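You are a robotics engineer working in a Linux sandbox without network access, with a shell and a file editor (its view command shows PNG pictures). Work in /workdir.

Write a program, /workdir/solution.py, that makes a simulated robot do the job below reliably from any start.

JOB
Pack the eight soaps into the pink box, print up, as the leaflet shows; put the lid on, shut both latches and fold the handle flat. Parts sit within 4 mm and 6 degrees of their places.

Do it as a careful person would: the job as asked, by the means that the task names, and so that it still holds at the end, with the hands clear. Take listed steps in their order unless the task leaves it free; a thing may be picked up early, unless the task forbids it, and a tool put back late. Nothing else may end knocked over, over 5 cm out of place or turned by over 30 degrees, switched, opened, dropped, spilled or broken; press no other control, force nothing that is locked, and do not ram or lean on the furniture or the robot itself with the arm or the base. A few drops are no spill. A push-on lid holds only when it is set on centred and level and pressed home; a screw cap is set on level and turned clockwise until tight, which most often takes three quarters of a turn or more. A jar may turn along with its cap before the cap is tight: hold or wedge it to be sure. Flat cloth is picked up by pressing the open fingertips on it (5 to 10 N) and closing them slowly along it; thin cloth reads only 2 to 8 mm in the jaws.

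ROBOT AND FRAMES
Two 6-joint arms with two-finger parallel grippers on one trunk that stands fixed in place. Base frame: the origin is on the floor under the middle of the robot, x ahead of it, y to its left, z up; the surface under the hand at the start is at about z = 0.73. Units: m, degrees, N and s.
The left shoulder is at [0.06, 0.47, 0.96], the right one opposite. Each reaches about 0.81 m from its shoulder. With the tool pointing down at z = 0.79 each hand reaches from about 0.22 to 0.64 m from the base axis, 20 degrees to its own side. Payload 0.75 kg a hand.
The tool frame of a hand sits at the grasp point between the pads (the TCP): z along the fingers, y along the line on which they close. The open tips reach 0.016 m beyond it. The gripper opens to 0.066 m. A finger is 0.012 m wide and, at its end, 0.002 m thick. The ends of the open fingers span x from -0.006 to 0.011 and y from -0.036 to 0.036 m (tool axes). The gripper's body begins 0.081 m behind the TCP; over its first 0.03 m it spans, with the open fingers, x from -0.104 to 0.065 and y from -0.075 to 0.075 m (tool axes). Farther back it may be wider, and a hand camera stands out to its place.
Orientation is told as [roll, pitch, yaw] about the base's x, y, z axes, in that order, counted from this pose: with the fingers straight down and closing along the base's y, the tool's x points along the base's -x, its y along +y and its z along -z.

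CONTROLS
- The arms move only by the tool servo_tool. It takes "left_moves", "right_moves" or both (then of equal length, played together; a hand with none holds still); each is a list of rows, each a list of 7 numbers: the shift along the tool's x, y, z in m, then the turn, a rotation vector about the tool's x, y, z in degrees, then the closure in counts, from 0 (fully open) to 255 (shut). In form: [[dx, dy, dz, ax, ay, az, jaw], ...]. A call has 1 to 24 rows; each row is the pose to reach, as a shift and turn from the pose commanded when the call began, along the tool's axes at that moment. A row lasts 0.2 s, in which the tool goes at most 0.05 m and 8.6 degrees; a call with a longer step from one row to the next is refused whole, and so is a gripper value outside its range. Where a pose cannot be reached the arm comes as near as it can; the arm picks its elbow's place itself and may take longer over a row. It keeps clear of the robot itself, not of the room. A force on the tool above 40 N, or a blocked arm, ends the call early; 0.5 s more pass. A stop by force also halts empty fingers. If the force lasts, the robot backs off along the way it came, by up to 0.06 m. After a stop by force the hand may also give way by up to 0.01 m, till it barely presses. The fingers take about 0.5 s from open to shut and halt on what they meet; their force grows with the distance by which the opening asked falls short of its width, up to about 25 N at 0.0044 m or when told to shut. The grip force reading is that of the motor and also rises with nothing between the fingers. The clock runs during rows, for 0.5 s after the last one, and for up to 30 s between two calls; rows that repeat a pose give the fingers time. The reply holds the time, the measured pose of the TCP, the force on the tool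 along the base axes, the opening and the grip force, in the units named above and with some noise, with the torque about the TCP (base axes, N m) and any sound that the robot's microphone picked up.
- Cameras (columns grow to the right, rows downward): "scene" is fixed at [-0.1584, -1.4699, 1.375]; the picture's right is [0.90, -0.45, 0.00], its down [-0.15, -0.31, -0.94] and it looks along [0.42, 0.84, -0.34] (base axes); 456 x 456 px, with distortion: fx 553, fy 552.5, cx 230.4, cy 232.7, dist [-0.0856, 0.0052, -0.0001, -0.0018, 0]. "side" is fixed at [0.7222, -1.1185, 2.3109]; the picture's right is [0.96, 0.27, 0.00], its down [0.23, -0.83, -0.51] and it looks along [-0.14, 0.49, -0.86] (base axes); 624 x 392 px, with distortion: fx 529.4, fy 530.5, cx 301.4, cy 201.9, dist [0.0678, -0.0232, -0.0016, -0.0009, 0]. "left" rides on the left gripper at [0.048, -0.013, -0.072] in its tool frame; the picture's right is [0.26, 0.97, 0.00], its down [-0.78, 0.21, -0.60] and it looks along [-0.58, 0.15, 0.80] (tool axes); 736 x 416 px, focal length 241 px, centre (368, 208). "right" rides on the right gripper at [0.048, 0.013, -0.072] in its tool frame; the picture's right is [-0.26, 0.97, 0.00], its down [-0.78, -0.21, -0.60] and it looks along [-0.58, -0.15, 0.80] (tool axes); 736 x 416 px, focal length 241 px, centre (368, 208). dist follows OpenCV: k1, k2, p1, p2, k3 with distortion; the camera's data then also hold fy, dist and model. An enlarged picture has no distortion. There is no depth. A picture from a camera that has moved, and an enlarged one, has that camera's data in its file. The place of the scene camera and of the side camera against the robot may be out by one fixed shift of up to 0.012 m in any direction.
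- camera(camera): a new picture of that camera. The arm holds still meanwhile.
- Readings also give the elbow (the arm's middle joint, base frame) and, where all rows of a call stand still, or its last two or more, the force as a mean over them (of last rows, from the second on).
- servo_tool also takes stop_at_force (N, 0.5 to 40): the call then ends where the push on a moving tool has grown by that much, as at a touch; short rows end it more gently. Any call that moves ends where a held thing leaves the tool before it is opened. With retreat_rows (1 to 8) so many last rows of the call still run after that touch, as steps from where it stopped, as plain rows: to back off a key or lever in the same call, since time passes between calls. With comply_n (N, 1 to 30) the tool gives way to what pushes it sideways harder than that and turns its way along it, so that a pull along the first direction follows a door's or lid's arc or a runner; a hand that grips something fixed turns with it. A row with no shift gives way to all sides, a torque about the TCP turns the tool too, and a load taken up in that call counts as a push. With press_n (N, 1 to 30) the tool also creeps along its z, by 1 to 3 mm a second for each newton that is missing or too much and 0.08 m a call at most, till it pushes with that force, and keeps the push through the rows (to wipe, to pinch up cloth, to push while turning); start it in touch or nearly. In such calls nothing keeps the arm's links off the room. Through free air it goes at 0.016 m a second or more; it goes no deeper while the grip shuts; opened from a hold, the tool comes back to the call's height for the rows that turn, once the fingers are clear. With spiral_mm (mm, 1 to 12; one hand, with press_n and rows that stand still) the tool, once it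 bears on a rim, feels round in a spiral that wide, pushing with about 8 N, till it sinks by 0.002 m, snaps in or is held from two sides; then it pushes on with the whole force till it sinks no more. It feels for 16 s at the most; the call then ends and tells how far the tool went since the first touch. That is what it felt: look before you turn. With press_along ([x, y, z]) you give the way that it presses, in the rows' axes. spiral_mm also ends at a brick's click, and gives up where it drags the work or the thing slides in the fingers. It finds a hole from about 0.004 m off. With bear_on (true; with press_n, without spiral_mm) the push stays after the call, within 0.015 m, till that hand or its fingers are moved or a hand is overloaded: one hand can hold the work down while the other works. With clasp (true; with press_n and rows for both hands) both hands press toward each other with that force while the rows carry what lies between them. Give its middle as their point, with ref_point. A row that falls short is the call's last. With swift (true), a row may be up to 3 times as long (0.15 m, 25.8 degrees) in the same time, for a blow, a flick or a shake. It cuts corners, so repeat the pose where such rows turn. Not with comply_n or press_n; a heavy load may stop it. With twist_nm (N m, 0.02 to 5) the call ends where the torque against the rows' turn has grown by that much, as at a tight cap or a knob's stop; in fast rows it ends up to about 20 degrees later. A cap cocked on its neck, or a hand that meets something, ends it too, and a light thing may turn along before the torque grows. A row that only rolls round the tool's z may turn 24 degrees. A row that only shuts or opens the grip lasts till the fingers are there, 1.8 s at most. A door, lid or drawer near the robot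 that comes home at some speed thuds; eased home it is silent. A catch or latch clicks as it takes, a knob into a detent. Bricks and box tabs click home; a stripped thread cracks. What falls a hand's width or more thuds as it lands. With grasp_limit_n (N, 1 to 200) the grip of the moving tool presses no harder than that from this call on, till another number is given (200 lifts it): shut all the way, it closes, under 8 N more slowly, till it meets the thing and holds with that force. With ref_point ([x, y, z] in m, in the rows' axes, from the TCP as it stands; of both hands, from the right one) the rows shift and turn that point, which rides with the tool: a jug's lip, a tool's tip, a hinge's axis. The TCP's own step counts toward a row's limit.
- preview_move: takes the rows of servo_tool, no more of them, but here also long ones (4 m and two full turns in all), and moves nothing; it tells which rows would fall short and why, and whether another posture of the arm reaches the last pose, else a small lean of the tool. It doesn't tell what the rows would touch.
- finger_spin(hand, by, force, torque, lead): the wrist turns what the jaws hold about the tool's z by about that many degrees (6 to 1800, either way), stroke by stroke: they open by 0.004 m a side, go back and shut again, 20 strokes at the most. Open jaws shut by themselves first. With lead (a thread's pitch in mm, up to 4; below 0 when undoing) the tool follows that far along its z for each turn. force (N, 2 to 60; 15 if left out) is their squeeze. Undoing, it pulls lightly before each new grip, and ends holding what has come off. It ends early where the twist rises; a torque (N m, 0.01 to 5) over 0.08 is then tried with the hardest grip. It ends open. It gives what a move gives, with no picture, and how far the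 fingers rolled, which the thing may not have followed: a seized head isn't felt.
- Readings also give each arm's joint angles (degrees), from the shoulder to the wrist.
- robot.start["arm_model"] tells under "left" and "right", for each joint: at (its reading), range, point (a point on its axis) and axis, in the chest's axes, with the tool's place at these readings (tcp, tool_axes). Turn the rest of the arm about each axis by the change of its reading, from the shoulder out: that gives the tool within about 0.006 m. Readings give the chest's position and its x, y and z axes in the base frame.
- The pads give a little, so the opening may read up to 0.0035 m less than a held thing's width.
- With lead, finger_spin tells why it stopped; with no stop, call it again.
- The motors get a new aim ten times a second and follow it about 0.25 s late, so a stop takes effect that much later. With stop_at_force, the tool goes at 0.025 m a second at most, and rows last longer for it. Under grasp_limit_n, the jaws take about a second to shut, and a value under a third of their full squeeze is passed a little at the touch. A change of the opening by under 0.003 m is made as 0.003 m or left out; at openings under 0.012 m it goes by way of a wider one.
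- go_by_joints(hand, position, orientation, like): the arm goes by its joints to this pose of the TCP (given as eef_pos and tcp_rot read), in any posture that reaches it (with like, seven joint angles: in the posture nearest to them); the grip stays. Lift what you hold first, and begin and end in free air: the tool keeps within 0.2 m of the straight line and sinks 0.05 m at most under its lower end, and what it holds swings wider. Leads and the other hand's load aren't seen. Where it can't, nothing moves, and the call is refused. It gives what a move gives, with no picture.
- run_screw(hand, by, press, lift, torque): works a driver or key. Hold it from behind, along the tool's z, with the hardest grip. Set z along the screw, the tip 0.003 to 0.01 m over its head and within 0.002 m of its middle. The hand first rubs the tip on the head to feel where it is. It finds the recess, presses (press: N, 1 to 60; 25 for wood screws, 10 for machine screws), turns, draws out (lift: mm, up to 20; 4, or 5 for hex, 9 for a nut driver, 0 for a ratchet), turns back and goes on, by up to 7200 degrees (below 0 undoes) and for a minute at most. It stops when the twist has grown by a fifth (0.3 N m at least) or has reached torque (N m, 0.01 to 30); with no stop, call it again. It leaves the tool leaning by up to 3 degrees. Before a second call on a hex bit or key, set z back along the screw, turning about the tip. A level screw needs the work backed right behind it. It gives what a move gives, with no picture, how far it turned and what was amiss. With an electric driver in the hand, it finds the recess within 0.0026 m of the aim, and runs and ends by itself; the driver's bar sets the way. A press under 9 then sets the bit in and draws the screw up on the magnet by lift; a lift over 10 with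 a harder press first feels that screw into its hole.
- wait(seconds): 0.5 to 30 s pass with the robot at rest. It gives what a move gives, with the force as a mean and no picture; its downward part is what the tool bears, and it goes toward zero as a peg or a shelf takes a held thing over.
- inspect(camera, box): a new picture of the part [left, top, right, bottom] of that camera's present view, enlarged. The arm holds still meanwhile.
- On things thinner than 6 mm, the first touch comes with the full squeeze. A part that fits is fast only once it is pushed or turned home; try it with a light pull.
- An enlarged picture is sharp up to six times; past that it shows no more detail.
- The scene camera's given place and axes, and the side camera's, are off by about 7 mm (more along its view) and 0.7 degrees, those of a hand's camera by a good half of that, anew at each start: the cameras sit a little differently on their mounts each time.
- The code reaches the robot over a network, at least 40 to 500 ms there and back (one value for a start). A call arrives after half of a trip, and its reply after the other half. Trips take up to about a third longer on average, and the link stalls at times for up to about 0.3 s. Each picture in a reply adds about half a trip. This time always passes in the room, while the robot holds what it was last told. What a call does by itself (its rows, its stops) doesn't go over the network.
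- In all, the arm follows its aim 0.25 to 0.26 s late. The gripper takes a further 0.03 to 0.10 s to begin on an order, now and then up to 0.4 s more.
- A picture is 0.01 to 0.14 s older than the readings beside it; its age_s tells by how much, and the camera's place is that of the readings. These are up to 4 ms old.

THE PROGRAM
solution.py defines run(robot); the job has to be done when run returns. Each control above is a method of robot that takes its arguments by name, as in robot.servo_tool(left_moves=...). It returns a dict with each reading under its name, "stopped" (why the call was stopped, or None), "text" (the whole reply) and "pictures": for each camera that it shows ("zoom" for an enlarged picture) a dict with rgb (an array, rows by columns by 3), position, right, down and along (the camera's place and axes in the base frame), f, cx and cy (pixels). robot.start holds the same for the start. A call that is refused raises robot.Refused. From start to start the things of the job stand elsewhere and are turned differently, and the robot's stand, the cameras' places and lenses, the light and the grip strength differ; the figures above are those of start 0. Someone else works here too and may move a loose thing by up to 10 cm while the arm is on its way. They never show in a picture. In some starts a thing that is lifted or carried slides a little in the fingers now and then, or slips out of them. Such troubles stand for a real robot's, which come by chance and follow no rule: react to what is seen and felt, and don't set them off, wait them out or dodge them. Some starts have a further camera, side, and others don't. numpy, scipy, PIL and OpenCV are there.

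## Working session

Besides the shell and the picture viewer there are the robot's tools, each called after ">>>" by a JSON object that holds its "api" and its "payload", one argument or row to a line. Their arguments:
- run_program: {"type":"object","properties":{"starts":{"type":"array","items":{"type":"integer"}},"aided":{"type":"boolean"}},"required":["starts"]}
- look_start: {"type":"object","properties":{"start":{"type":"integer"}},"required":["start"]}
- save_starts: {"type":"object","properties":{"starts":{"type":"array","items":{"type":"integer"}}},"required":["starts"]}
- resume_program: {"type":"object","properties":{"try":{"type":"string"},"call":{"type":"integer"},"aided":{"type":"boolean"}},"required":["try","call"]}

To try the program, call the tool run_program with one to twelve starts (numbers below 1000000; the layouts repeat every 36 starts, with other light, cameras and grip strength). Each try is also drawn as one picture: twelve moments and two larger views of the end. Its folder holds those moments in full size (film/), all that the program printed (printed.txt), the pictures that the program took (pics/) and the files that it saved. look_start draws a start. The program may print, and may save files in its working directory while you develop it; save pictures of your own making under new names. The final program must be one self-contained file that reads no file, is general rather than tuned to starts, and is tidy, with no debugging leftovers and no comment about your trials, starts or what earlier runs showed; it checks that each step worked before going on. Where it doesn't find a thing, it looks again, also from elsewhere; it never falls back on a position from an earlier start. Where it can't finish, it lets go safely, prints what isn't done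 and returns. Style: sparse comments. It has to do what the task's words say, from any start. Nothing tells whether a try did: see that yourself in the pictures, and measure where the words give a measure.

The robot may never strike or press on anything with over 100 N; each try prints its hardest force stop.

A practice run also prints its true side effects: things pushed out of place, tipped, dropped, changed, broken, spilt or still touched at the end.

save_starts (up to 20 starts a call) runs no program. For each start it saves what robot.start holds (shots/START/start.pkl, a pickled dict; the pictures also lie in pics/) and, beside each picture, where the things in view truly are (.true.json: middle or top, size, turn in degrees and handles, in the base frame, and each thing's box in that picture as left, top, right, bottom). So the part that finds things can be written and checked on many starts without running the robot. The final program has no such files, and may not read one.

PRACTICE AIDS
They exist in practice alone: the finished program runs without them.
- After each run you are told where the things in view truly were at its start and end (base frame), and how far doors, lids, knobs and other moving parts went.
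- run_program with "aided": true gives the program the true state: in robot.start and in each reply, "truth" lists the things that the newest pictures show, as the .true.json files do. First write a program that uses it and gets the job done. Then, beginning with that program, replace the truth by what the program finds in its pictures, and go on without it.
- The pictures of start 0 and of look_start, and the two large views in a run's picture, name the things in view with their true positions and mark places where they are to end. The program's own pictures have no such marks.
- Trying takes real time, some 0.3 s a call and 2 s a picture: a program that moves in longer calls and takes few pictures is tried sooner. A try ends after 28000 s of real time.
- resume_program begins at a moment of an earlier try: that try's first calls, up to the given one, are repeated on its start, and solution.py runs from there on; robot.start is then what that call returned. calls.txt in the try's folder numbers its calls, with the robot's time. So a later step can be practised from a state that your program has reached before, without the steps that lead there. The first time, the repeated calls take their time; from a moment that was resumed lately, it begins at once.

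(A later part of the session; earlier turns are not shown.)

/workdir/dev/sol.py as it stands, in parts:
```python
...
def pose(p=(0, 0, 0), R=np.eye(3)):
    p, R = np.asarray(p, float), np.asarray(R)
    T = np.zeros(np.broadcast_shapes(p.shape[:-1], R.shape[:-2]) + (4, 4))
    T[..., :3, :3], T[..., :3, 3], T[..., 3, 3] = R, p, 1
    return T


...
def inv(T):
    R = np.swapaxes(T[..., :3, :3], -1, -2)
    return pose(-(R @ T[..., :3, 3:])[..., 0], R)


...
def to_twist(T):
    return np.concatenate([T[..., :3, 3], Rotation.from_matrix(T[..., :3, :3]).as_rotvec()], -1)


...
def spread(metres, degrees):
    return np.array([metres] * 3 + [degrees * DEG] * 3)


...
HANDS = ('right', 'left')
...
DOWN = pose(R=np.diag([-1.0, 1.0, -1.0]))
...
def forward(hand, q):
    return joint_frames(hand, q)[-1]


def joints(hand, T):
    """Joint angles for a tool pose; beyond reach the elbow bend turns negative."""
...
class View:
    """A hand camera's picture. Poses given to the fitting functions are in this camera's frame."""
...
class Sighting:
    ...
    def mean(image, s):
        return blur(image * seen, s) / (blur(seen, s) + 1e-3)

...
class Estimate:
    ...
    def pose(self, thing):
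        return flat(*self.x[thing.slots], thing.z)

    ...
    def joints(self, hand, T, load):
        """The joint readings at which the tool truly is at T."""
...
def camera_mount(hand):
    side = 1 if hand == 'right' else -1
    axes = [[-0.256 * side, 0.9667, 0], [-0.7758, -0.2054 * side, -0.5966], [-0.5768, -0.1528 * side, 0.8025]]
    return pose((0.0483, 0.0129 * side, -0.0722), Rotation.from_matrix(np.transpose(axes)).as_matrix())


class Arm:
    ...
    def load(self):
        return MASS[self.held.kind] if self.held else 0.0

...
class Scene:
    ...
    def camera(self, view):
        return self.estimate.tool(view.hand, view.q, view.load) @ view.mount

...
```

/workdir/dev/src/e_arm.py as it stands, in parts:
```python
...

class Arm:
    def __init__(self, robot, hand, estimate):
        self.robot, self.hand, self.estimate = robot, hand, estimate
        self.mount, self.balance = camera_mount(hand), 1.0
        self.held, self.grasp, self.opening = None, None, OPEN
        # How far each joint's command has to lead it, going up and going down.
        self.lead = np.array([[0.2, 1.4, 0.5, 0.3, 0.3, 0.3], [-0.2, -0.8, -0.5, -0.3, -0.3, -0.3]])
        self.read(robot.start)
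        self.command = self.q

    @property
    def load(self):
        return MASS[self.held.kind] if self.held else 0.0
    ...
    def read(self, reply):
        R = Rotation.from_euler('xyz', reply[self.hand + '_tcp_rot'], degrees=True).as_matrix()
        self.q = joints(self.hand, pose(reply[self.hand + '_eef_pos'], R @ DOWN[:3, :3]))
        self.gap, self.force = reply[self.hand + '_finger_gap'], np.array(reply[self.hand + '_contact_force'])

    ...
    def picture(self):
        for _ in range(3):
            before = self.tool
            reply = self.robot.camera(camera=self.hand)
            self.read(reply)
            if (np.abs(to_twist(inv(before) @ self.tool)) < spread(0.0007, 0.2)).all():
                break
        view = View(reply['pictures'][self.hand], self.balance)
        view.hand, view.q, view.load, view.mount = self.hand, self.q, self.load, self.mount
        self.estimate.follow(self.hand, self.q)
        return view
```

```bash
cd /workdir && cat dev/src/f_plan.py dev/src/g_look.py
```

```text
# ---------------------------------------------------------------- making room and bringing things into reach

HOVER = shift(0, 0, 0.045)
WORK_Y = (-0.86, 0.4)
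EFFORT = {'red': 3, 'green': 3, 'cream': 3, 'lid': 4, 'box': 7, 'leaflet': np.inf}


class Hold:
    """A way to take hold of a thing: to carry it, to drag it by its top, or to slide it by its rim."""

    def __init__(self, how, hand, grip, cost, opening=OPEN):
        self.how, self.hand, self.grip, self.cost, self.opening = how, hand, grip, cost, opening
        self.points = gripper_points(opening)


class Move:
    def __init__(self, thing, hold, goal, cost, blockers, volume):
        self.thing, self.hold, self.goal, self.cost = thing, hold, goal, cost
        self.blockers, self.volume = blockers, volume


def either_way(how, hands, grips, opening=OPEN):
    return [Hold(how, hand, turn('z', flip) @ grip, cost, opening)
            for hand in hands for grip, cost in grips for flip in (0, 180)]


SOAP_HOLDS = either_way('carry', HANDS, [(grip_pose(tilt, offset, 0.017), 1 + tilt / 60 - 20 * offset)
                                         for tilt, offset in ((0, 0), (15, 0), (30, 0), (40, -0.012))])
LID_HOLDS = either_way('carry', ['right'], [(shift(z=0.055) @ grip_pose(tilt, 0, 0.016), 1 + tilt / 30)
                                            for tilt in (0, 12, 25)], 0.04)
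BOX_HOLDS = either_way('slide', ['right'], [(shift(x, y, BOX_HEIGHT) @ grip_pose(tilt, 0, 0.014), 1 + tilt / 40 + 5 * abs(x))
                                            for x in (-0.06, 0, 0.06) for y in (-0.09, 0.09) for tilt in (0, 20)], 0.045)


def drag_holds(T):
    holds = []
    for hand, tilt, aside in itertools.product(HANDS, (15, 30, 44), (0, -25, 25)):
        away = T[:3, 3] - SHOULDER[hand]
        yaw = np.arctan2(away[1], away[0]) / DEG - yaw_of(T) + aside
        holds.append(Hold('drag', hand, turn('z', yaw) @ grip_pose(tilt, -0.006, 0),
                          2.5 + tilt / 60 + abs(aside) / 100, 0.02))
    return holds


class Planner:
    def __init__(self, estimate, layout, front):
        self.estimate, self.layout, self.front = estimate, layout, front

    def holds(self, thing):
        if thing.kind in SOAP:
            return SOAP_HOLDS + drag_holds(self.layout[thing])
        return LID_HOLDS if thing.kind == 'lid' else BOX_HOLDS

    def reach_cost(self, hand, tools):
        """For each row of tool poses: nothing if well within reach, endless if not all are reached."""
        cost = np.full(len(tools), np.inf)
        near = (joints(hand, tools)[..., 2] > -6).all(1) & (tools[..., 0, 3] > 0.22).all(1)
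        if near.any():
            q = self.estimate.joints(hand, tools[near], 0.2)
            margin = np.minimum(joint_margin(q) - 2, q[..., 2] - 15).min(1)
            smooth = (np.ptp(q[..., 3:], axis=1) < 170).all(1) | (tools.shape[1] < 3)
            cost[near] = np.where((margin > 0) & smooth, 0.5 * ramp(-margin, -15, 0), np.inf)
        return cost

    def holding(self, hold, ways, others):
        """Cost and things in the way of the gripper, for each row of the thing's poses."""
        tools = ways @ hold.grip
        if hold.how == 'carry':
            tools = np.concatenate([tools, HOVER @ tools], 1)
        cost, blocked = self.reach_cost(hold.hand, tools), np.zeros((len(ways), len(others)), bool)
        fine = np.isfinite(cost)
        if fine.any():
            points = apply(tools[fine, :ways.shape[1]], hold.points).reshape(fine.sum(), -1, 3)
            room = gaps(others, points)
            blocked[fine] = room < [0.003 if thing.kind in SOAP else 0.007 for thing in others]
            cost[fine] += 0.5 * ramp(-room.min(1), -0.015, 0)
        return cost, blocked

    def gripping(self, places, holds, others, fixed=()):
        """Cost of, things in the way of, and choice of the best of these holds at each place."""
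        costs, blocks = zip(*(self.holding(hold, places[:, None], others) for hold in holds))
        costs = np.array(costs) + np.array([[hold.cost] for hold in holds])
        best = (costs + self.effort(np.array(blocks), others, fixed)).argmin(0)
        each = np.arange(len(places))
        return costs[best, each], np.array(blocks)[best, each], best

    @staticmethod
    def effort(blocked, others, fixed):
        return np.where(blocked, [np.inf if thing in fixed else EFFORT[thing.kind] for thing in others], 0).sum(-1)

    def places(self, thing, xs, ys, yaws):
        places = flat(*grid(xs, ys, yaws).T, thing.table_z)
        a, b = PRISMS[thing.kind][0][:2]
        feet = apply(places, grid([-a, a], [-b, b], [0]) * 0.75)
        return places[(feet[..., 0].min(1) > self.front) & (feet[..., 1].min(1) > WORK_Y[0])
                      & (feet[..., 1].max(1) < WORK_Y[1])]

    def moves(self, thing, holds, goals, cost=0.0, blocked=False, fixed=()):
        """The best moves to any of these goals, one for each set of things in the way."""
        here, others, body = self.layout[thing], without(self.layout, thing), BODY[thing.kind]
        if not len(goals):
            return []
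        room = gaps(others, apply(goals, body))
        cost = cost + 0.6 * ramp(-room.min(1), -0.03, -0.01) + norm(goals[:, :2, 3] - here[:2, 3])
        blocked = blocked | (room < 0.01)
        usable = np.isfinite(cost + self.effort(blocked, others, fixed))
        goals, cost, blocked, found, swept = goals[usable], cost[usable], blocked[usable], {}, None
        for hold in holds if len(goals) else []:
            start_cost, start_blocked = self.holding(hold, here[None, None], others)
            if not np.isfinite(start_cost + self.effort(start_blocked, others, fixed))[0]:
                continue
            if hold.how == 'carry':
                ways, in_way = goals[:, None], blocked | start_blocked
            else:
                if swept is None:
                    swept = np.stack([between(here, goal, np.linspace(0, 1, 9)) for goal in goals])
                    room = np.min([gaps(others, apply(swept[:, i], body)) for i in range(1, 9)], 0)
                    brushed = room < np.minimum(0.008, gaps(others, apply(here, body)) - 0.001)
                ways, in_way = swept[:, ::2], blocked | brushed
            way_cost, way_blocked = self.holding(hold, ways, others)
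            in_way = in_way | way_blocked
            total = cost + hold.cost + start_cost + way_cost + self.effort(in_way, others, fixed)
            if hold.how == 'drag':
                total += np.where(np.abs(wrap(yaw_of(goals) - yaw_of(here))) < 1, 0, np.inf)
            for i in np.argsort(total)[:60]:
                blockers = tuple(itertools.compress(others, in_way[i]))
                if total[i] < (found[blockers].cost if blockers in found else np.inf):
                    way = np.stack([here, goals[i]]) if hold.how == 'carry' else swept[i]
                    volume = np.concatenate([apply(way @ hold.grip, hold.points), apply(way, body)], 1)
                    found[blockers] = Move(thing, hold, goals[i], total[i], blockers, volume.reshape(-1, 3))
        return sorted(found.values(), key=lambda move: move.cost)

    def nearby(self, thing):
        x, y, yaw = *self.layout[thing][:2, 3], yaw_of(self.layout[thing])
        steps = np.array([-0.2, -0.16, -0.125, -0.095, -0.07, -0.045, -0.02, 0, 0.02, 0.045, 0.07, 0.1, 0.14, 0.2])
        if thing.kind in SOAP:
            return self.places(thing, x + steps[:-3], y + steps, [yaw])
        return self.places(thing, x + steps[1:-2:2], y + steps[1::2], yaw + np.array([0, -25, 25, -60, 60]))

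    def clearing(self, thing, pending=()):
        """Moves that take a thing out of the way of the pending moves, to where it can be taken again."""
        goals, others = self.nearby(thing), without(self.layout, thing)
        if thing.kind in SOAP:
            spread_out = self.places(thing, np.arange(0.27, 0.6, 0.04), np.arange(-0.75, 0.4, 0.04), [0, 90])
            goals = np.concatenate([goals, spread_out])
        for move in pending:
            volume = move.volume[move.volume[:, 2] < thing.table_z + PRISMS[thing.kind][-1][-1] + 0.03]
            volume = np.unique(np.round(volume / 0.008), axis=0) * 0.008
            if len(goals) and len(volume):
                goals = goals[gaps({thing: np.eye(4)}, apply(inv(goals), volume))[:, 0] > 0.018]
        if not len(goals):
            return []
        later = {**others, **{move.thing: move.goal for move in pending if move.thing.kind == 'box'}}
        fixed = [move.thing for move in pending if move.thing.kind != 'box' or len(pending) > 1]
        if thing.kind == 'box':
            return self.moves(thing, BOX_HOLDS, goals, fixed=fixed)
        cost, blocked, _ = self.gripping(goals, SOAP_HOLDS if thing.kind in SOAP else LID_HOLDS, later, fixed)
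        cost += self.effort(blocked, later, fixed + [other for other in later if other.kind == 'box'])
        return self.moves(thing, self.holds(thing), goals, cost - 1, fixed=fixed)

    def first_step(self, moves, pending=()):
        """The best of these moves if its way is free, else a move that helps to free it."""
        for move in moves[:4 if not pending else 2]:
            if not move.blockers:
                return move
            for blocker in move.blockers if len(pending) < 3 else ():
                step = self.first_step(self.clearing(blocker, (*pending, move)), (*pending, move))
                if step:
                    return step
        return None

    def taking(self, thing, holds, fixed):
        """The move, without a goal, of picking a thing up where it lies."""
        here, others = self.layout[thing], without(self.layout, thing)
        cost, blocked, choice = self.gripping(here[None], holds, others, fixed)
        cost, hold = (cost + self.effort(blocked, others, fixed))[0] - 1, holds[choice[0]]
        blockers = tuple(itertools.compress(others, blocked[0]))
        return [Move(thing, hold, None, cost, blockers, apply(here @ hold.grip, hold.points))] if cost < np.inf else []

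    def toward_pick(self, soaps, holds, fixed):
        """The next move toward picking up one of these soaps with one of these holds."""
        moves = [move for soap in soaps for move in self.taking(soap, holds, fixed)]
        if all(move.blockers for move in moves):
            for soap in soaps:
                others = without(self.layout, soap)
                goals = np.concatenate([self.nearby(soap), self.places(
                    soap, np.arange(0.27, 0.47, 0.02), np.arange(-0.12, 0.13, 0.02), np.arange(0, 360, 30))])
                cost, blocked, _ = self.gripping(goals, holds, others, fixed)
                moves += self.moves(soap, self.holds(soap), goals, cost - 1, blocked, fixed)
                if not self.taking(soap, SOAP_HOLDS, list(others)):
                    for move in self.clearing(soap):
                        move.cost += 1.5
                        moves += [move] if move.hold.how == 'drag' and not set(move.blockers) & set(fixed) else []
        return self.first_step(sorted(moves, key=lambda move: move.cost))

    def stranded(self, soap, box, place):
        """Whether the box, standing at this place, would keep both arms from a soap."""
        tall = {thing: T for thing, T in self.layout.items() if thing is soap or thing.kind == 'leaflet'}
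        alone = Planner(self.estimate, {**tall, box: place}, self.front)
        return not (alone.taking(soap, SOAP_HOLDS, [box])
                    or any(not move.blockers for move in alone.clearing(soap)))

    def toward_box_place(self, box, goals, cost):
        """The next move toward having the box at the best of these places."""
        moves = self.moves(box, BOX_HOLDS, goals, cost)[:4]
        for move in moves:
            stranded = tuple(thing for thing in self.layout if thing.kind in SOAP and thing not in move.blockers
                             and self.stranded(thing, box, move.goal))
            move.blockers, move.cost = stranded + move.blockers, move.cost + 5 * len(stranded)
        return self.first_step(sorted(moves, key=lambda move: move.cost))


# ---------------------------------------------------------------- looking

EDGES = {'box': box_edges, 'lid': lid_edges}
FACE = {kind: grid(np.linspace(-0.42, 0.42, 6) * size[0], np.linspace(-0.4, 0.4, 3) * size[1], [0])
        for kind, size in SOAP.items()}
FACE['box'], FACE['lid'] = outline_points(RIM_OUT, BOX_HEIGHT, 5, 3, 1)[0], outline_points(LID_OUT, 0.013, 5, 3, 1)[0]
CLEAR_RAY = unit(np.array([0, -0.47, 1]))
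PARKED = {'left': flat(0.3, 0.42, -10, 1.04) @ DOWN, 'right': flat(0.3, -0.55, 0, 1.04) @ DOWN}
LOOKOUTS = (('left', 0.38, 0.2), ('left', 0.4, 0.0), ('left', 0.6, 0.15), ('right', 0.36, -0.2), ('right', 0.64, -0.2),
            ('right', 0.5, -0.6), ('right', 0.5, -0.02), ('left', 0.45, 0.35), ('right', 0.65, -0.45),
            ('right', 0.35, -0.45), ('right', 0.45, -0.75), ('left', 0.28, 0.05))


class Scene:
    """The things on the table and the means to keep track of them."""

    def __init__(self, robot):
        self.estimate = Estimate()
        self.arms = {hand: Arm(robot, hand, self.estimate) for hand in HANDS}
        self.box, self.lid, self.leaflet = map(self.estimate.new_thing, ('box', 'lid', 'leaflet'))
        self.soaps = [self.estimate.new_thing(kind) for kind in ['red'] * 4 + ['green', 'cream'] * 2]
        self.things, self.pose = [self.box, self.lid, *self.soaps], self.estimate.pose
        self.front, self.busy = 1.0, None

    def loose(self):
        held = [arm.held for arm in self.arms.values()]
        return [thing for thing in self.things if thing not in held and not thing.packed]

    def layout(self, *leave_out):
        layout = {thing: self.pose(thing) for thing in self.loose() if thing.found}
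        if self.lid.packed:
            layout[self.lid] = self.pose(self.lid)
        layout[self.leaflet] = (self.pose(self.leaflet) if self.leaflet.found else flat(0.6, 0.16, 0)) @ LEANING
        return without(layout, *leave_out)

    def take(self, hand):
        """The arm to work with, once the other is out of its way."""
        if self.busy != hand:
            other = self.arms['left' if hand == 'right' else 'right']
            other.travel(PARKED[other.hand], self.layout())
        self.busy = hand
        return self.arms[hand]

    def viewpoint(self, arm, point, distance, yaws=None, tilts=(-10, 3, 15, 28, 40)):
        away = point - SHOULDER[arm.hand]
        yaws = np.arctan2(away[1], away[0]) / DEG + np.array([0, 25, -25]) if yaws is None else yaws
        for more, tilt, yaw in itertools.product((0, 0.05, 0.1, 0.16), tilts, yaws):
            T = turn('z', yaw) @ turn('y', -tilt) @ DOWN
            T[:3, 3] = point - apply(T @ arm.mount, [CLEAR_RAY * (distance + more)])[0]
            q, points = arm.joints_for(T), apply(T, arm.points())
            if min(joint_margin(q), q[2] - 15) > 2 and T[0, 3] > 0.22 and gaps(self.layout(), points).min() > 0.02:
                return T
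        raise Setback(f'the {arm.hand} arm has no place to look from')

    def look_at(self, arm, point, distance, *choices):
        arm.travel(self.viewpoint(arm, np.asarray(point), distance, *choices), self.layout())
        return self.observe(arm)

    def calibrate(self, arm):
        """Finds the camera's seat from the fingers in its picture, and its white balance from the table."""
        fits, nominal = [], camera_mount(arm.hand)
        for opening in (0.042, OPEN, 0.05, 0.034, OPEN):
            arm.fingers(opening)
            view = arm.picture()
            sighting = see_fingers(view, nominal, arm.gap)
            if sighting and sighting.match > 0.7:
                fits.append(to_twist(inv(sighting.T @ nominal)))
            agreeing = [fit for fit in fits if norm((fit - fits[-1])[:3]) < 0.001]
            if len(agreeing) > 1 and opening == OPEN:
                arm.mount = nominal @ from_twist(np.mean(agreeing, 0))
                view.hide_fingers(arm.mount, arm.gap)
                colours, seen = view.rectify(view.rgb, inv(arm.tool @ arm.mount) @ flat(0.52, -0.22, 0), (125, 45), 0.01)
                colours = colours[seen > 0] + 1
                grey = np.median(colours / colours.mean(1, keepdims=True), 0)
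                arm.balance = arm.balance / grey
                return
        raise Setback(f'the {arm.hand} camera does not show its fingers clearly')

    def camera(self, view):
        return self.estimate.tool(view.hand, view.q, view.load) @ view.mount

    def visible(self, view, thing):
        """The part of a thing's upper face that this picture should show well."""
        camera, points = self.camera(view), apply(self.pose(thing), FACE[thing.kind])
        local, rays = apply(inv(camera), points), camera[:3, 3] - points
        shown = ((sample(view.free, view.project(local)) > 0.99) & (local[:, 2] > 0.02)
                 & (unit(rays)[:, 2] > 0.55) & (norm(rays) < (0.5 if thing.kind in SOAP else 0.65)))
        if thing.packed and thing is not self.lid:
            above = [other for other in self.soaps if other.packed and other.z > thing.z + 0.02
                     and norm((self.pose(other) - self.pose(thing))[:2, 3]) < 0.045]
            line = points[:, None] + rays[:, None] * np.linspace(0, 1, 25)[:, None]
            shown &= (wall_gap(apply(inv(self.pose(self.box)), line)) > 0) & (not above)
        elif self.box.found and thing not in (self.box, self.lid):
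            line = points[:, None] + rays[:, None] * np.linspace(0, 1, 25)[:, None]
            shown &= gaps({self.box: self.pose(self.box)}, line)[:, 0] > 0
        return shown.mean()

    def accept(self, view, thing, sighting, z=None):
        """Takes in a sighting of a thing that lies level, where it was or somewhere new."""
        estimate = self.estimate
        if not (thing.known and estimate.update(thing, view, sighting)):
            saved = estimate.x.copy(), estimate.P.copy(), thing.z
            estimate.put(thing, self.camera(view) @ sighting.T, z)
            if not estimate.update(thing, view, sighting):
                estimate.x, estimate.P, thing.z = saved
                return False
        thing.found = thing.known = True
        view.sightings[thing] = sighting
        return True

    def refresh(self, view, thing):
        T = inv(self.camera(view)) @ self.pose(thing)
        if thing.kind in SOAP:
            sighting = see_soap(view, thing.kind, T) or see_soap(view, thing.kind, T, 0.026, np.arange(-24, 25, 6))
        else:
            sighting = see_outline(view, T, EDGES[thing.kind], (6, 4, 3, 3)) or see_outline(view, T, EDGES[thing.kind])
        return bool(sighting) and self.accept(view, thing, sighting)

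    def scan(self, view, kind):
        """Searches a picture for things of this kind that aren't where they were thought to be."""
        things = [thing for thing in self.loose() if thing.kind == kind]
        z = things[0].table_z
        half, top = {'box': (RIM_OUT[:2], 0.14), 'lid': (LID_OUT[:2], 0.013)}.get(kind) or (SOAP[kind][:2] / 2, 0)
        blobs = find_blobs(view, self.camera(view), kind, half, z + top, 6 if kind in SOAP else 2, 0.012 if kind in SOAP else 0.03)
        before = self.camera(view)
        for x, y, yaw in sorted(blobs, key=lambda blob: norm(blob[:2] - before[:2, 3]) * (kind in SOAP)):
            T = inv(before) @ flat(x, y, yaw, z)
            if kind in SOAP:
                sighting = see_soap(view, kind, T, 0.014, np.add.outer([0, 180], [-12, -6, 0, 6, 12]).ravel())
            else:
                sighting = see_outline(view, T, EDGES[kind], (24, 16, 12, 8, 6, 4, 3, 3))
            if not sighting or sighting.seen < 0.5 or norm(sighting.T[:3, 3]) > 0.65:
                continue
            place = (self.camera(view) @ sighting.T)[:2, 3]
            away = {thing: norm(self.pose(thing)[:2, 3] - place) for thing in things}
            options = ([thing for thing in things if thing.known and away[thing] < 0.045]
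                       or [thing for thing in things if not thing.known])
            if options and min(options, key=away.get) not in view.sightings:
                self.accept(view, min(options, key=away.get), sighting, z)

    def observe(self, arm):
        """Takes a picture and brings all that it shows up to date."""
        view = arm.picture()
        view.hide_fingers(arm.mount, arm.gap)
        view.sightings, view.grasp = {}, None
        if arm.held:
            kind, T = arm.held.kind, inv(arm.mount) @ arm.grasp
            if kind in SOAP:
                sighting = see_soap(view, kind, T, 0.01) or see_soap(view, kind, T @ shift(z=-0.008), 0.03)
            else:
                sighting = see_outline(view, T, lid_edges, (16, 12, 8, 6, 4, 3, 3))
            if sighting:
                arm.grasp = view.grasp = arm.mount @ sighting.T
            body = apply(inv(arm.mount) @ arm.grasp, BODY[kind])
            view.hide(body[body[:, 2] > 0.01], 5)
        for thing in self.things:
            if thing.known and thing is not arm.held and (thing is self.lid or not self.lid.packed):
                self.estimate.loosen(thing, (0.0001, 0.0001, 0.03))
                part = self.visible(view, thing)
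                if part > 0.4 and not self.refresh(view, thing) and part > 0.9 and not thing.packed:
                    thing.known = False
        for kind in dict.fromkeys(thing.kind for thing in self.loose() if not thing.known):
            self.scan(view, kind)
        return view

    def find_leaflet(self, view):
        """The foot of the leaflet is where a wide bright sheet begins behind the bare table."""
        best, cell = (0.2, None), 0.005
        for yaw in np.arange(-12, 13, 2):
            T = flat(0.68, 0.16, yaw)
            bright, seen = view.rectify(colour_map(view, 'leaflet'), inv(self.camera(view)) @ T, (151, 81), cell)
            kernel = np.pad(np.ones((84, 5), np.float32), ((0, 0), (5, 0)), constant_values=-1)
            kernel = np.pad(kernel, ((6, 6), (0, 0)))
            kernel[:6, 5:] = kernel[-6:, 5:] = -1
            score = cv2.filter2D((bright - 0.5) * seen, -1, kernel / 420, borderType=cv2.BORDER_CONSTANT)
            _, top, _, (column, row) = cv2.minMaxLoc(score)
            best = max(best, (top, T @ shift((column - 40.5) * cell, (row - 75) * cell)), key=lambda item: item[0])
        if best[1] is not None and best[0] > 0.4:
            self.estimate.put(self.leaflet, best[1])
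            self.leaflet.found = True

    def search(self, things):
        """Looks for these things where they last were, then from all round."""
        for thing in things:
            if thing.found and not thing.known:
                place = self.pose(thing)[:3, 3]
                hand = 'left' if place[1] > 0.02 and thing.kind in SOAP else 'right'
                self.look_at(self.take(hand), place, 0.3 if thing.kind in SOAP else 0.42)
        for hand, x, y in LOOKOUTS:
            if all(thing.known for thing in things):
                return
            self.look_at(self.take(hand), (x, y, TABLE + 0.03), 0.36)
        missing = [thing.kind for thing in things if not thing.known]
        if missing:
            raise Setback('not found: ' + ', '.join(missing))

    def survey(self):
        for hand, point in (('right', (0.46, -0.27, 0.8)), ('left', (0.42, 0.14, 0.78))):
            arm = self.take(hand)
            arm.travel(self.viewpoint(arm, np.array(point), 0.38), self.layout())
            self.calibrate(arm)
            self.observe(arm)
            if hand == 'right':
                self.search([self.box])
                arm = self.take(hand)
                for yaw in (-25, 60):
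                    self.look_at(arm, self.pose(self.box)[:3, 3] + [0, 0, BOX_HEIGHT], 0.25, [yaw, 20])
                self.look_at(arm, (0.48, -0.6, TABLE), 0.4)
        for point, yaws in (((0.4, 0.0), [-50]), ((0.62, 0.16), [0, -20]), ((0.66, 0.1), [-25])):
            view = self.look_at(arm, (*point, TABLE + 0.03), 0.36, yaws)
            if point[0] > 0.6:
                self.find_leaflet(view)
                if self.leaflet.found:
                    break
        self.search(self.loose())
        self.front = min(apply(self.pose(thing), prism_points(*PRISMS[thing.kind][0]))[:, 0].min() for thing in self.things)
```

```bash
cd /workdir && cat dev/src/h_job.py dev/dbg.py dev/r1.py dev/build.py dev/mont.py; ls runs; cat runs/010*/printed.txt | head -40
```

```text
# ---------------------------------------------------------------- the job

SLOT_PITCH = 0.071
SLOTS = [('red', -1), ('red', 1), ('green', 0)] * 2 + [('cream', -1), ('cream', 1)]


def up(height):
    return shift(z=height)


def slot_pose(index):
    """Where a soap belongs, in the box's frame."""
    column = SLOTS[index][1]
    top = BOX_FLOOR + sum(SOAP[kind][2] for kind, other in SLOTS[:index + 1] if other == column)
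    return shift(column * SLOT_PITCH, 0, top) @ turn('z', 90)


def slot_grip(index):
    """In the first layer the hand leans, so that its cameras clear the rim and the walls."""
    return grip_pose(15, 0.016, 0.013) if index < 2 else grip_pose(9, 0.007, 0.013) if index == 2 else grip_pose(0, 0, 0.015)


def rocked(kind, roll, pitch):
    """A soap tipped up on its lower edges."""
    edge = SOAP[kind] * [0.5, 0.5, 1] - 0.003
    pivot = shift(np.sign(pitch) * edge[0], -np.sign(roll) * edge[1], -edge[2])
    return pivot @ turn('y', pitch) @ turn('x', roll) @ inv(pivot)


class Job(Scene):
    def approach(self, thing, hold, height=0.045):
        """Hovers over a thing until a fresh picture finds it right under the hand."""
        arm = self.take(hold.hand)
        arm.opening = hold.opening
        for _ in range(3):
            planned = self.pose(thing)
            arm.travel(up(height) @ planned @ hold.grip, self.layout())
            if abs(arm.gap - hold.opening) > 0.004:
                arm.fingers(hold.opening)
            view = self.observe(arm)
            if thing not in view.sightings and not (thing.known and self.refresh(view, thing)):
                thing.known = False
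                raise Setback(f'the {thing.kind} is not where it was')
            change = to_twist(inv(planned) @ self.pose(thing))
            if norm(change[:2]) > 0.02 or abs(change[5]) > 12 * DEG:
                raise Setback(f'the {thing.kind} lies elsewhere')
            if norm(change[:2]) < 0.008:
                break
        T = self.pose(thing) @ hold.grip
        if gaps(self.layout(thing), apply(T, hold.points)).min() < 0:
            raise Setback(f'something is in the way at the {thing.kind}')
        return arm, T

    def lower(self, arm, T, point=TIP, slack=0.002):
        """Goes down to T; False if something holds the tool up."""
        arm.line(T, step=0.012)
        for _ in range(3):
            high = arm.miss(T, point)[2]
            if high < slack or high > 0.007:
                break
            arm.line(up(-0.001) @ T)
        return arm.miss(T, point)[2] < slack + 0.002

    def pick(self, thing, hold):
        arm, T = self.approach(thing, hold)
        depth = -(hold.grip @ TIP)[2, 3] + (0 if thing.kind in SOAP else PRISMS[thing.kind][-1][-1])
        above = up(depth + 0.007) @ T
        arm.line(above, learn=True)
        arm.settle(above)
        if not self.lower(arm, T):
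            arm.line(HOVER @ T)
            raise Setback(f'a finger landed on the {thing.kind}')
        arm.fingers(0)
        width = SOAP[thing.kind][1] if thing.kind in SOAP else 0.006
        if not width - 0.005 < arm.gap < width + 0.003:
            arm.fingers(hold.opening)
            arm.line(HOVER @ T)
            raise Setback(f'the fingers missed the {thing.kind}')
        arm.held, arm.grasp = thing, inv(arm.tool) @ self.pose(thing)
        arm.line(up(0.04) @ arm.tool, step=0.012)
        self.check_held(arm)
        return arm

    def check_held(self, arm):
        """Looks at what the hand holds, and at what else is in view."""
        for _ in range(2):
            view = self.observe(arm)
            if view.grasp is not None:
                return view
        raise Setback('lost')

    def release(self, arm, opening=OPEN, height=0.045):
        thing, T = arm.held, arm.tool @ arm.grasp
        arm.fingers(opening)
        arm.held = None
        self.estimate.put(thing, T, doubt=(0.004, 0.004, 3))
        arm.line(up(height) @ arm.tool, step=0.015)

    def carry(self, move):
        thing = move.thing
        arm = self.pick(thing, move.hold)
        arm.travel(up(0.035) @ move.goal @ inv(arm.grasp), self.layout())
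        self.check_held(arm)
        self.lower(arm, up(-0.0005) @ move.goal @ inv(arm.grasp), arm.grasp)
        self.release(arm, move.hold.opening)

    def slide(self, move):
        """Pinches the box's rim and slides the box along the table."""
        hold = move.hold
        arm, T = self.approach(self.box, hold)
        arm.line(up(0.02) @ T, learn=True)
        arm.settle(up(0.02) @ T, across=0.0015)
        self.lower(arm, T)
        arm.fingers(0)
        if not 0.006 < arm.gap < 0.02:
            arm.fingers(hold.opening)
            arm.line(HOVER @ T)
            raise Setback('the fingers missed the rim')
        grip = inv(self.pose(self.box)) @ arm.tool
        arm.line(*between(self.pose(self.box), move.goal, np.linspace(0.25, 1, 4)) @ grip, step=0.015)
        self.estimate.put(self.box, arm.tool @ inv(grip), doubt=(0.01, 0.01, 5))
        arm.fingers(hold.opening)
        arm.line(HOVER @ arm.tool)
        self.look_in_box(arm)

    def drag(self, move):
        """Presses the fingertips on a soap and draws it along the table."""
        soap, hold = move.thing, move.hold
        arm, T = self.approach(soap, hold, 0.035)
        arm.line(up(-0.02) @ T, step=0.01)
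        print('drag press', arm.miss(T), arm.force)
        arm.line(up(-0.02) @ move.goal @ hold.grip, step=0.01)
        print('drag end', arm.miss(move.goal @ hold.grip), arm.force)
        self.estimate.put(soap, arm.tool @ inv(hold.grip), doubt=(0.02, 0.02, 15))
        arm.line(HOVER @ move.goal @ hold.grip)
        self.observe(arm)

    def make(self, move):
        print('move', move.thing.kind, move.hold.how, move.hold.hand, self.pose(move.thing)[:2, 3].round(3), move.goal[:2, 3].round(3), yaw_of(move.goal).round())
        {'carry': self.carry, 'slide': self.slide, 'drag': self.drag}[move.hold.how](move)

    def planner(self):
        self.search([thing for thing in self.loose() if not thing.known])
        return Planner(self.estimate, self.layout(), self.front)

    def look_in_box(self, arm, x=0.0):
        box = self.pose(self.box)
        return self.look_at(arm, apply(box, [[x, 0, BOX_HEIGHT - 0.02]])[0], 0.21, [wrap(yaw_of(box) - 90, 180)], (-5, 5, 15))

    def box_is_handy(self):
        box = self.pose(self.box)
        return 0.36 < box[0, 3] < 0.535 and -0.355 < box[1, 3] < -0.2 and abs(wrap(yaw_of(box) - 90, 180)) < 17

    def station_box(self):
        """Brings the box to where both arms can work on it, its long side toward the robot."""
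        for _ in range(14):
            planner = self.planner()
            if self.box_is_handy() and not any(planner.stranded(soap, self.box, self.pose(self.box))
                                               for soap in self.loose() if soap.kind in SOAP):
                return
            goals = planner.places(self.box, np.arange(0.38, 0.53, 0.02), np.arange(-0.34, -0.21, 0.02),
                                   [80, 90, 100, -80, -90, -100])
            cost = 12 * norm(goals[:, :2, 3] - [0.45, -0.28]) + np.abs(wrap(yaw_of(goals) - 90, 180)) / 20
            move = planner.toward_box_place(self.box, goals, cost)
            if not move:
                break
            self.make(move)
        raise Setback('no room for the box')

    def fetch(self, index):
        """Gets a soap for this slot into the right hand."""
        holds = either_way('carry', ['right'], [(slot_grip(index), 1)])
        for _ in range(10):
            planner = self.planner()
            move = planner.toward_pick([soap for soap in self.loose() if soap.kind == SLOTS[index][0]], holds, [self.box])
            if not move:
                break
            if move.goal is None:
                return self.pick(move.thing, move.hold)
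            self.make(move)
        raise Setback(f'no {SLOTS[index][0]} soap comes within reach')

    def placing_pose(self, arm, index):
        """The tool's pose in the box's frame that sets the held soap in its slot, as level as the walls allow."""
        kind, box = arm.held.kind, self.pose(self.box)
        slot = max((slot_pose(index) @ turn('z', flip) for flip in (0, 180)),
                   key=lambda T: -(box @ T @ inv(arm.grasp))[0, 0])
        angles = grid(np.arange(-16, 17), np.arange(-6, 7, 2)).astype(float)
        tools = np.stack([slot @ rocked(kind, *pair) for pair in angles]) @ inv(arm.grasp)
        room = wall_gap(apply(tools, gripper_points(OPEN)))
        best = (np.abs(angles) @ [1, 3] + 4000 * np.maximum(0.005 - room, 0)).argmin()
        print('placing', index, angles[best], room[best].round(4))
        return tools[best] if room[best] > 0.001 else None

    def pack(self, index):
        arm = self.fetch(index)
        soap = arm.held
        box = self.pose(self.box)
        local = self.placing_pose(arm, index)
        rise = BOX_HEIGHT + 0.03 + SOAP[soap.kind][2] - slot_pose(index)[2, 3]
        back = shift(*(-0.04 * unit((box @ local)[:3, 2] * [1, 1, 0] - (box @ local)[:3, 0] * [1, 1, 0])))
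        arm.travel(back @ up(rise + 0.015) @ box @ local, self.layout())
        view = self.check_held(arm)
        print('box seen', self.box in view.sightings and (view.sightings[self.box].match, view.sightings[self.box].seen))
        T = self.pose(self.box) @ self.placing_pose(arm, index)
        arm.line(up(rise) @ T, up(0.012) @ T, learn=True)
        self.check_held(arm)
        T = self.pose(self.box) @ self.placing_pose(arm, index)
        foot = arm.grasp @ up(-SOAP[soap.kind][2])
        ok = arm.settle(up(0.008) @ T, foot)
        print('settled', ok, (arm.miss(up(0.008) @ T, foot) * 1000).round(1))
        ok = self.lower(arm, up(-0.0005) @ T, foot, 0.001)
        print('lowered', ok, (arm.miss(T, foot) * 1000).round(1), arm.force)
        soap.z, soap.packed = TABLE + slot_pose(index)[2, 3], True
        self.release(arm, OPEN, rise - 0.01)
        self.estimate.put(soap, self.pose(self.box) @ slot_pose(index) @ turn('z', 180 * ((inv(self.pose(self.box) @ slot_pose(index)) @ self.pose(soap))[0, 0] < 0)), doubt=(0.004, 0.004, 3))
        self.estimate.loosen(self.box, (0.001, 0.001, 0.3))
        view = self.look_in_box(arm)
        off = inv(slot_pose(index)) @ inv(self.pose(self.box)) @ self.pose(soap)
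        print('packed', index, soap in view.sightings, (off[:2, 3] * 1000).round(1), wrap(yaw_of(off), 180).round(1))
import pickle, time, traceback
np.set_printoptions(suppress=True, precision=4, linewidth=170)
LOG = []
class Spy:
    def __init__(s, r): s.r, s.start, s.Refused, s.n, s.truth = r, r.start, r.Refused, 0, {}
    def __getattr__(s, k):
        def f(**kw):
            rep = getattr(s.r, k)(**kw); s.n += 1
            for l in rep['text'].split('\n'):
                if any(w in l.lower() for w in ('reach', 'sound', 'hear', 'stopped', 'click', 'thud', 'slip', 'left the')): print(f'   [{s.n}] !', l[:200])
            if rep.get('truth') and k == 'camera': s.truth = rep['truth']
            return rep
        return f
def save(job, name='state.pkl'):
    rs = [a.robot for a in job.arms.values()]
    for a in job.arms.values(): a.robot = None
    pickle.dump(job, open(name, 'wb'))
    for a, r in zip(job.arms.values(), rs): a.robot = r
def report(job):
    for t in job.things + [job.leaflet]: print('  ', t.kind, t.known, job.estimate.x[t.slots].round(3), end=';')
    print()
_obs = Scene.observe
def observe(self, arm):
    v = _obs(self, arm)
    LOG.append(dict(n=arm.robot.n, hand=arm.hand, q=v.q, load=v.load, gap=arm.gap, mount=v.mount, balance=arm.balance, grasp=v.grasp, cam=self.camera(v), truth=arm.robot.truth,
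                    poses=[(t.kind, self.pose(t), t.known) for t in self.things], seen=[(self.things.index(t), s.T, s.information, s.match, s.seen) for t, s in v.sightings.items()]))
    print(f'   [{arm.robot.n}] {arm.hand[0]} sees', ' '.join(f'{t.kind[0]}{s.match:.2f}' for t, s in v.sightings.items()), 'lost:' + ''.join(t.kind[0] for t in self.things if t.found and not t.known) if any(t.found and not t.known for t in self.things) else '',
          '' if not arm.held else 'NOT IN HAND' if v.grasp is None else f'tip in {arm.held.kind} {((inv(v.grasp) @ TIP)[:3, 3] * 1000).round(1)} {Rotation.from_matrix((inv(v.grasp) @ inv(DOWN))[:3, :3]).as_euler("xyz", degrees=True).round(1)}')
    return v
Scene.observe = observe
def guarded(f):
    def run(robot):
        try: f(Spy(robot))
        except Exception: print(traceback.format_exc()[-900:])
        pickle.dump(LOG, open('log.pkl', 'wb'))
    return run
@guarded
def run(robot):
    job = Job(robot)
    job.survey(); report(job)
    job.station_box()
    for i in range(8):
        job.pack(i)
    report(job)
import sys,os,textwrap,base64
os.chdir('/workdir')
def prints():
    s='# Grey pictures of the printed faces, 1 mm a pixel (JPEG).\nPRINT_PICTURES = {\n'
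    for k in('red','green','cream'):
        t=base64.b64encode(open(f'dev/print_{k}.jpg','rb').read()).decode()
        s+=f"    '{k}': (\n"+''.join(f"        '{t[i:i+108]}'\n" for i in range(0,len(t),108))+'    ),\n'
    return s+'}\n\n'
def source(*extra):
    fs=sorted(os.listdir('dev/src')); fs=[f for f in fs if f.endswith('.py')]
    s=open('dev/src/'+fs[0]).read()+prints()+''.join(open('dev/src/'+f).read() for f in fs[1:])
    return s.rstrip()+'\n'+''.join('\n\n'+open(e).read() for e in extra)
if __name__=='__main__':
    open('solution.py','w').write(source(*sys.argv[1:])); open('dev/sol.py','w').write(source())
import sys,cv2,numpy as np
def mont(ims,cols,out,scale=1):
    h=max(i.shape[0] for i in ims); w=max(i.shape[1] for i in ims)
    rows=(len(ims)+cols-1)//cols
    M=np.zeros((rows*h,cols*w,3),np.uint8)
    for k,i in enumerate(ims): M[k//cols*h:k//cols*h+i.shape[0],k%cols*w:k%cols*w+i.shape[1]]=i
    if scale!=1: M=cv2.resize(M,None,fx=scale,fy=scale,interpolation=cv2.INTER_AREA if scale<1 else cv2.INTER_CUBIC)
    cv2.imwrite(out,M)
def gam(i,g=0.7): return (255*(i/255.)**g).astype(np.uint8)
if __name__=='__main__':
    cols=int(sys.argv[1]); sc=float(sys.argv[2])
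    ims=[]
    for f in sys.argv[3:]:
        i=gam(cv2.imread(f)); cv2.putText(i,f.split('/')[-1][:-4],(3,14),0,.5,(0,255,255),1); ims.append(i)
    mont(ims,cols,'/workdir/pics/m.png',sc)
002_start1
004_start0
005_start0
006_start0
007_start16
007_start20
007_start4
008_start4
009_start0
010_start4
Traceback (most recent call last):
  File "solution.py", line 1557, in run
    try: f(Spy(robot))
         ~^^^^^^^^^^^^
  File "solution.py", line 1566, in run
    job.survey(); report(job)
    ~~~~~~~~~~^^
  File "solution.py", line 1285, in survey
    self.calibrate(arm)
    ~~~~~~~~~~~~~~^^^^^
  File "solution.py", line 1148, in calibrate
    view = arm.picture()
  File "solution.py", line 864, in picture
    self.read(reply)
    ~~~~~~~~~^^^^^^^
  File "solution.py", line 740, in read
    R = Rotation.from_euler('xyz', reply[self.hand + '_tcp_rot'], degrees=True).as_matrix()
                                   ~~~~~^^^^^^^^^^^^^^^^^^^^^^^^
KeyError: 'right_tcp_rot'
```

View /workdir/start0/pics/000_scene.png

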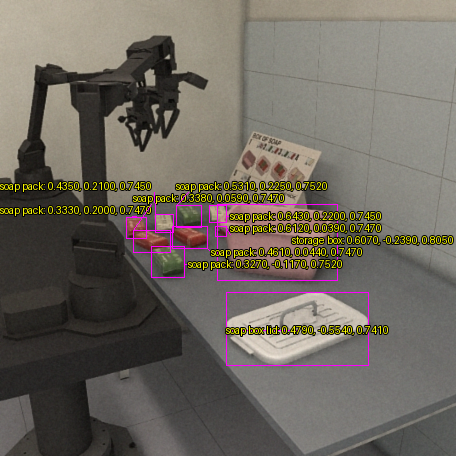

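```bash
cd /workdir && cat dev/base0.py; cat runs/010*/calls.txt | tail -5 | cut -c1-300; ls runs/010*/ runs/010*/pics; cat runs/010*/pics/*right.json | head -40; python -c "
import pickle;d=pickle.load(open('shots/4/start.pkl','rb'));print(d.keys()); p=d['pictures']['right']; print({k:v for k,v in p.items() if k!='rgb'}); print(d['right_eef_pos'],d['right_tcp_rot'])"
```

```text
import numpy as np, pickle
from scipy.spatial.transform import Rotation as Ro
R0=np.diag([-1.,1,-1])
def rpy(r,p,y): return Ro.from_euler('xyz',[r,p,y],degrees=True).as_matrix()@R0
def rv(v): return Ro.from_rotvec(v,degrees=True).as_matrix()
LOG=[]
class Bot:
    def __init__(s,robot):
        s.r=robot; s.last=dict(robot.start); s.jaw={'left':0,'right':0}
    def upd(s,r):
        s.last.update({k:v for k,v in r.items() if k!='pictures'}); return r
    def pose(s,h): return np.array(s.last[h+'_eef_pos']),rpy(*s.last[h+'_tcp_rot'])
    def goto(s,h,p,R=None,jaw=None,step=.04,astep=8,hold=0,**kw):
        p0,Rm=s.pose(h)
        if R is None: R=Rm
        if jaw is not None: s.jaw[h]=jaw
        d=Rm.T@(np.array(p)-p0); w=Ro.from_matrix(Rm.T@R).as_rotvec(degrees=True)
        n=int(max(1,np.ceil(np.linalg.norm(d)/step),np.ceil(np.linalg.norm(w)/astep)))
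        m=min(n,24-hold)
        rows=[[*(d*i/n),*(w*i/n),s.jaw[h]] for i in range(1,m+1)]
        rows+=[rows[-1]]*hold
        r=s.upd(s.r.servo_tool(**{h+'_moves':[[float(x) for x in q] for q in rows]},**kw))
        if r['stopped']: print('STOP',r['stopped'])
        for l in r['text'].split('\n'):
            if 'reach' in l or 'sound' in l or 'hear' in l: print('  !',l)
        if m<n and not r['stopped']: return s.goto(h,p,R,jaw,step,astep,hold,**kw)
        return r
    def show(s,h,tag=''):
        L=s.last; print(tag,h,L[h+'_eef_pos'],L[h+'_tcp_rot'],'F',L[h+'_contact_force'],'gap',L[h+'_finger_gap'],L[h+'_grip_force'],'q',L[h+'_joint angles'])
    def pic(s,cam,box=None,tag=''):
        r=s.r.camera(camera=cam) if box is None else s.r.inspect(camera=cam,box=[int(b) for b in box])
        p=r['pictures'][cam if box is None else 'zoom']
        LOG.append(dict(tag=tag,cam=cam,box=box,pic=p,state={k:v for k,v in s.last.items() if k not in('pictures','arm_model','text')},truth=r.get('truth')))
        return p
    def save(s): pickle.dump(LOG,open('log.pkl','wb'))
def proj(p,X):
    d=np.array(X)-p['position']; z=d@p['along']
    return np.stack([p['cx']+p['f']*(d@p['right'])/z,p['cy']+p['f']*(d@p['down'])/z],-1)
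def around(p,X,k):
    u=proj(p,X); H,W=p['rgb'].shape[:2]; w=W/k/2; h=H/k/2
    u=np.clip(u,[w,h],[W-w,H-h])
    return [u[0]-w,u[1]-h,u[0]+w,u[1]+h]
1 3.3 s servo_tool
2 5.2 s servo_tool
3 6.9 s servo_tool
4 7.2 s camera
runs/010_start4/:
calls.txt
film
film.png
log.pkl
pics
printed.txt
solution.py

runs/010_start4/pics:
000_left.json
000_left.png
000_right.json
000_right.png
000_scene.json
000_scene.png
000_side.json
000_side.png
005_right.json
005_right.png
{"position": [0.3764, -0.3035, 1.1204], "right": [0.2541, 0.9672, -0.0052], "down": [0.7831, -0.2025, 0.588], "along": [0.5677, -0.1535, -0.8089], "f": 241.3, "cx": 368.0, "cy": 208.0, "age_s": 0.02}{"position": [0.3687, -0.293, 1.1667], "right": [-0.2081, 0.9781, 0.0077], "down": [0.7585, 0.1563, 0.6326], "along": [0.6176, 0.1375, -0.7744], "f": 241.3, "cx": 368.0, "cy": 208.0, "age_s": 0.017}dict_keys(['stopped', 'text', 'time_s', 'left_eef_pos', 'left_tcp_rot', 'left_contact_force', 'left_ft_torque', 'left_finger_gap', 'left_grip_force', 'left_joint angles', 'left_elbow', 'right_eef_pos', 'right_tcp_rot', 'right_contact_force', 'right_ft_torque', 'right_finger_gap', 'right_grip_force', 'right_joint angles', 'right_elbow', 'chest position', 'chest axes', 'pictures', 'arm_model'])
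{'position': array([ 0.3764, -0.3035,  1.1204]), 'right': array([ 0.2541,  0.9672, -0.0052]), 'down': array([ 0.7831, -0.2025,  0.588 ]), 'along': array([ 0.5677, -0.1535, -0.8089]), 'f': 241.3, 'cx': 368.0, 'cy': 208.0, 'age_s': 0.02}
[0.4249, -0.316, 1.0472] [-0.2, 0.6, 0.1]
```

```bash
cd /workdir && python -c "
import sys; sys.path.insert(0,'dev')
from sol import *
import pickle
np.set_printoptions(suppress=True,precision=2)
for hand in HANDS:
  r=[]
  for s in range(36):
    d=pickle.load(open(f'shots/{s}/start.pkl','rb')); p=d['pictures'][hand]
    R=Rotation.from_euler('xyz', d[hand + '_tcp_rot'], degrees=True).as_matrix()
    T=pose(d[hand+'_eef_pos'],R@DOWN[:3,:3]); C=pose(p['position'],np.c_[p['right'],p['down'],p['along']])
    r.append(np.r_[to_twist(inv(camera_mount(hand))@inv(T)@C)/spread(.001,1),p['f']])
  r=np.array(r); print(hand,r.mean(0),r.std(0))
"
```

```text
right [  0.08   0.32  -0.3    0.    -0.01  -0.01 241.3 ] [0.61 0.56 0.39 0.05 0.07 0.06 0.  ]
left [  0.06  -0.21   0.38   0.    -0.01  -0.01 241.3 ] [0.27 0.31 0.17 0.06 0.07 0.06 0.  ]
```

```bash
cd /workdir && python - <<'E'
import re
p='dev/src/e_arm.py'; s=open(p).read()
s=s.replace("""class Arm:
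""","""def camera_place(picture):
    return pose(picture['position'], np.c_[picture['right'], picture['down'], picture['along']])


class Arm:
""")
s=s.replace("""        self.command = self.q

    @property
    def load""","""        self.command, self.given_mount = self.q, camera_mount(hand)
        self.given_mount[:, 3] = (inv(forward(hand, self.q)) @ camera_place(robot.start['pictures'][hand]))[:, 3]

    @property
    def load""")
s=s.replace("""            reply = self.robot.camera(camera=self.hand)
            self.read(reply)
""","""            picture = self.robot.camera(camera=self.hand)['pictures'][self.hand]
            self.q = joints(self.hand, camera_place(picture) @ inv(self.given_mount))
""")
s=s.replace("View(reply['pictures'][self.hand], self.balance)","View(picture, self.balance)")
open(p,'w').write(s)
E
python dev/build.py dev/dbg.py dev/r1.py
```

```text
(no output)
```

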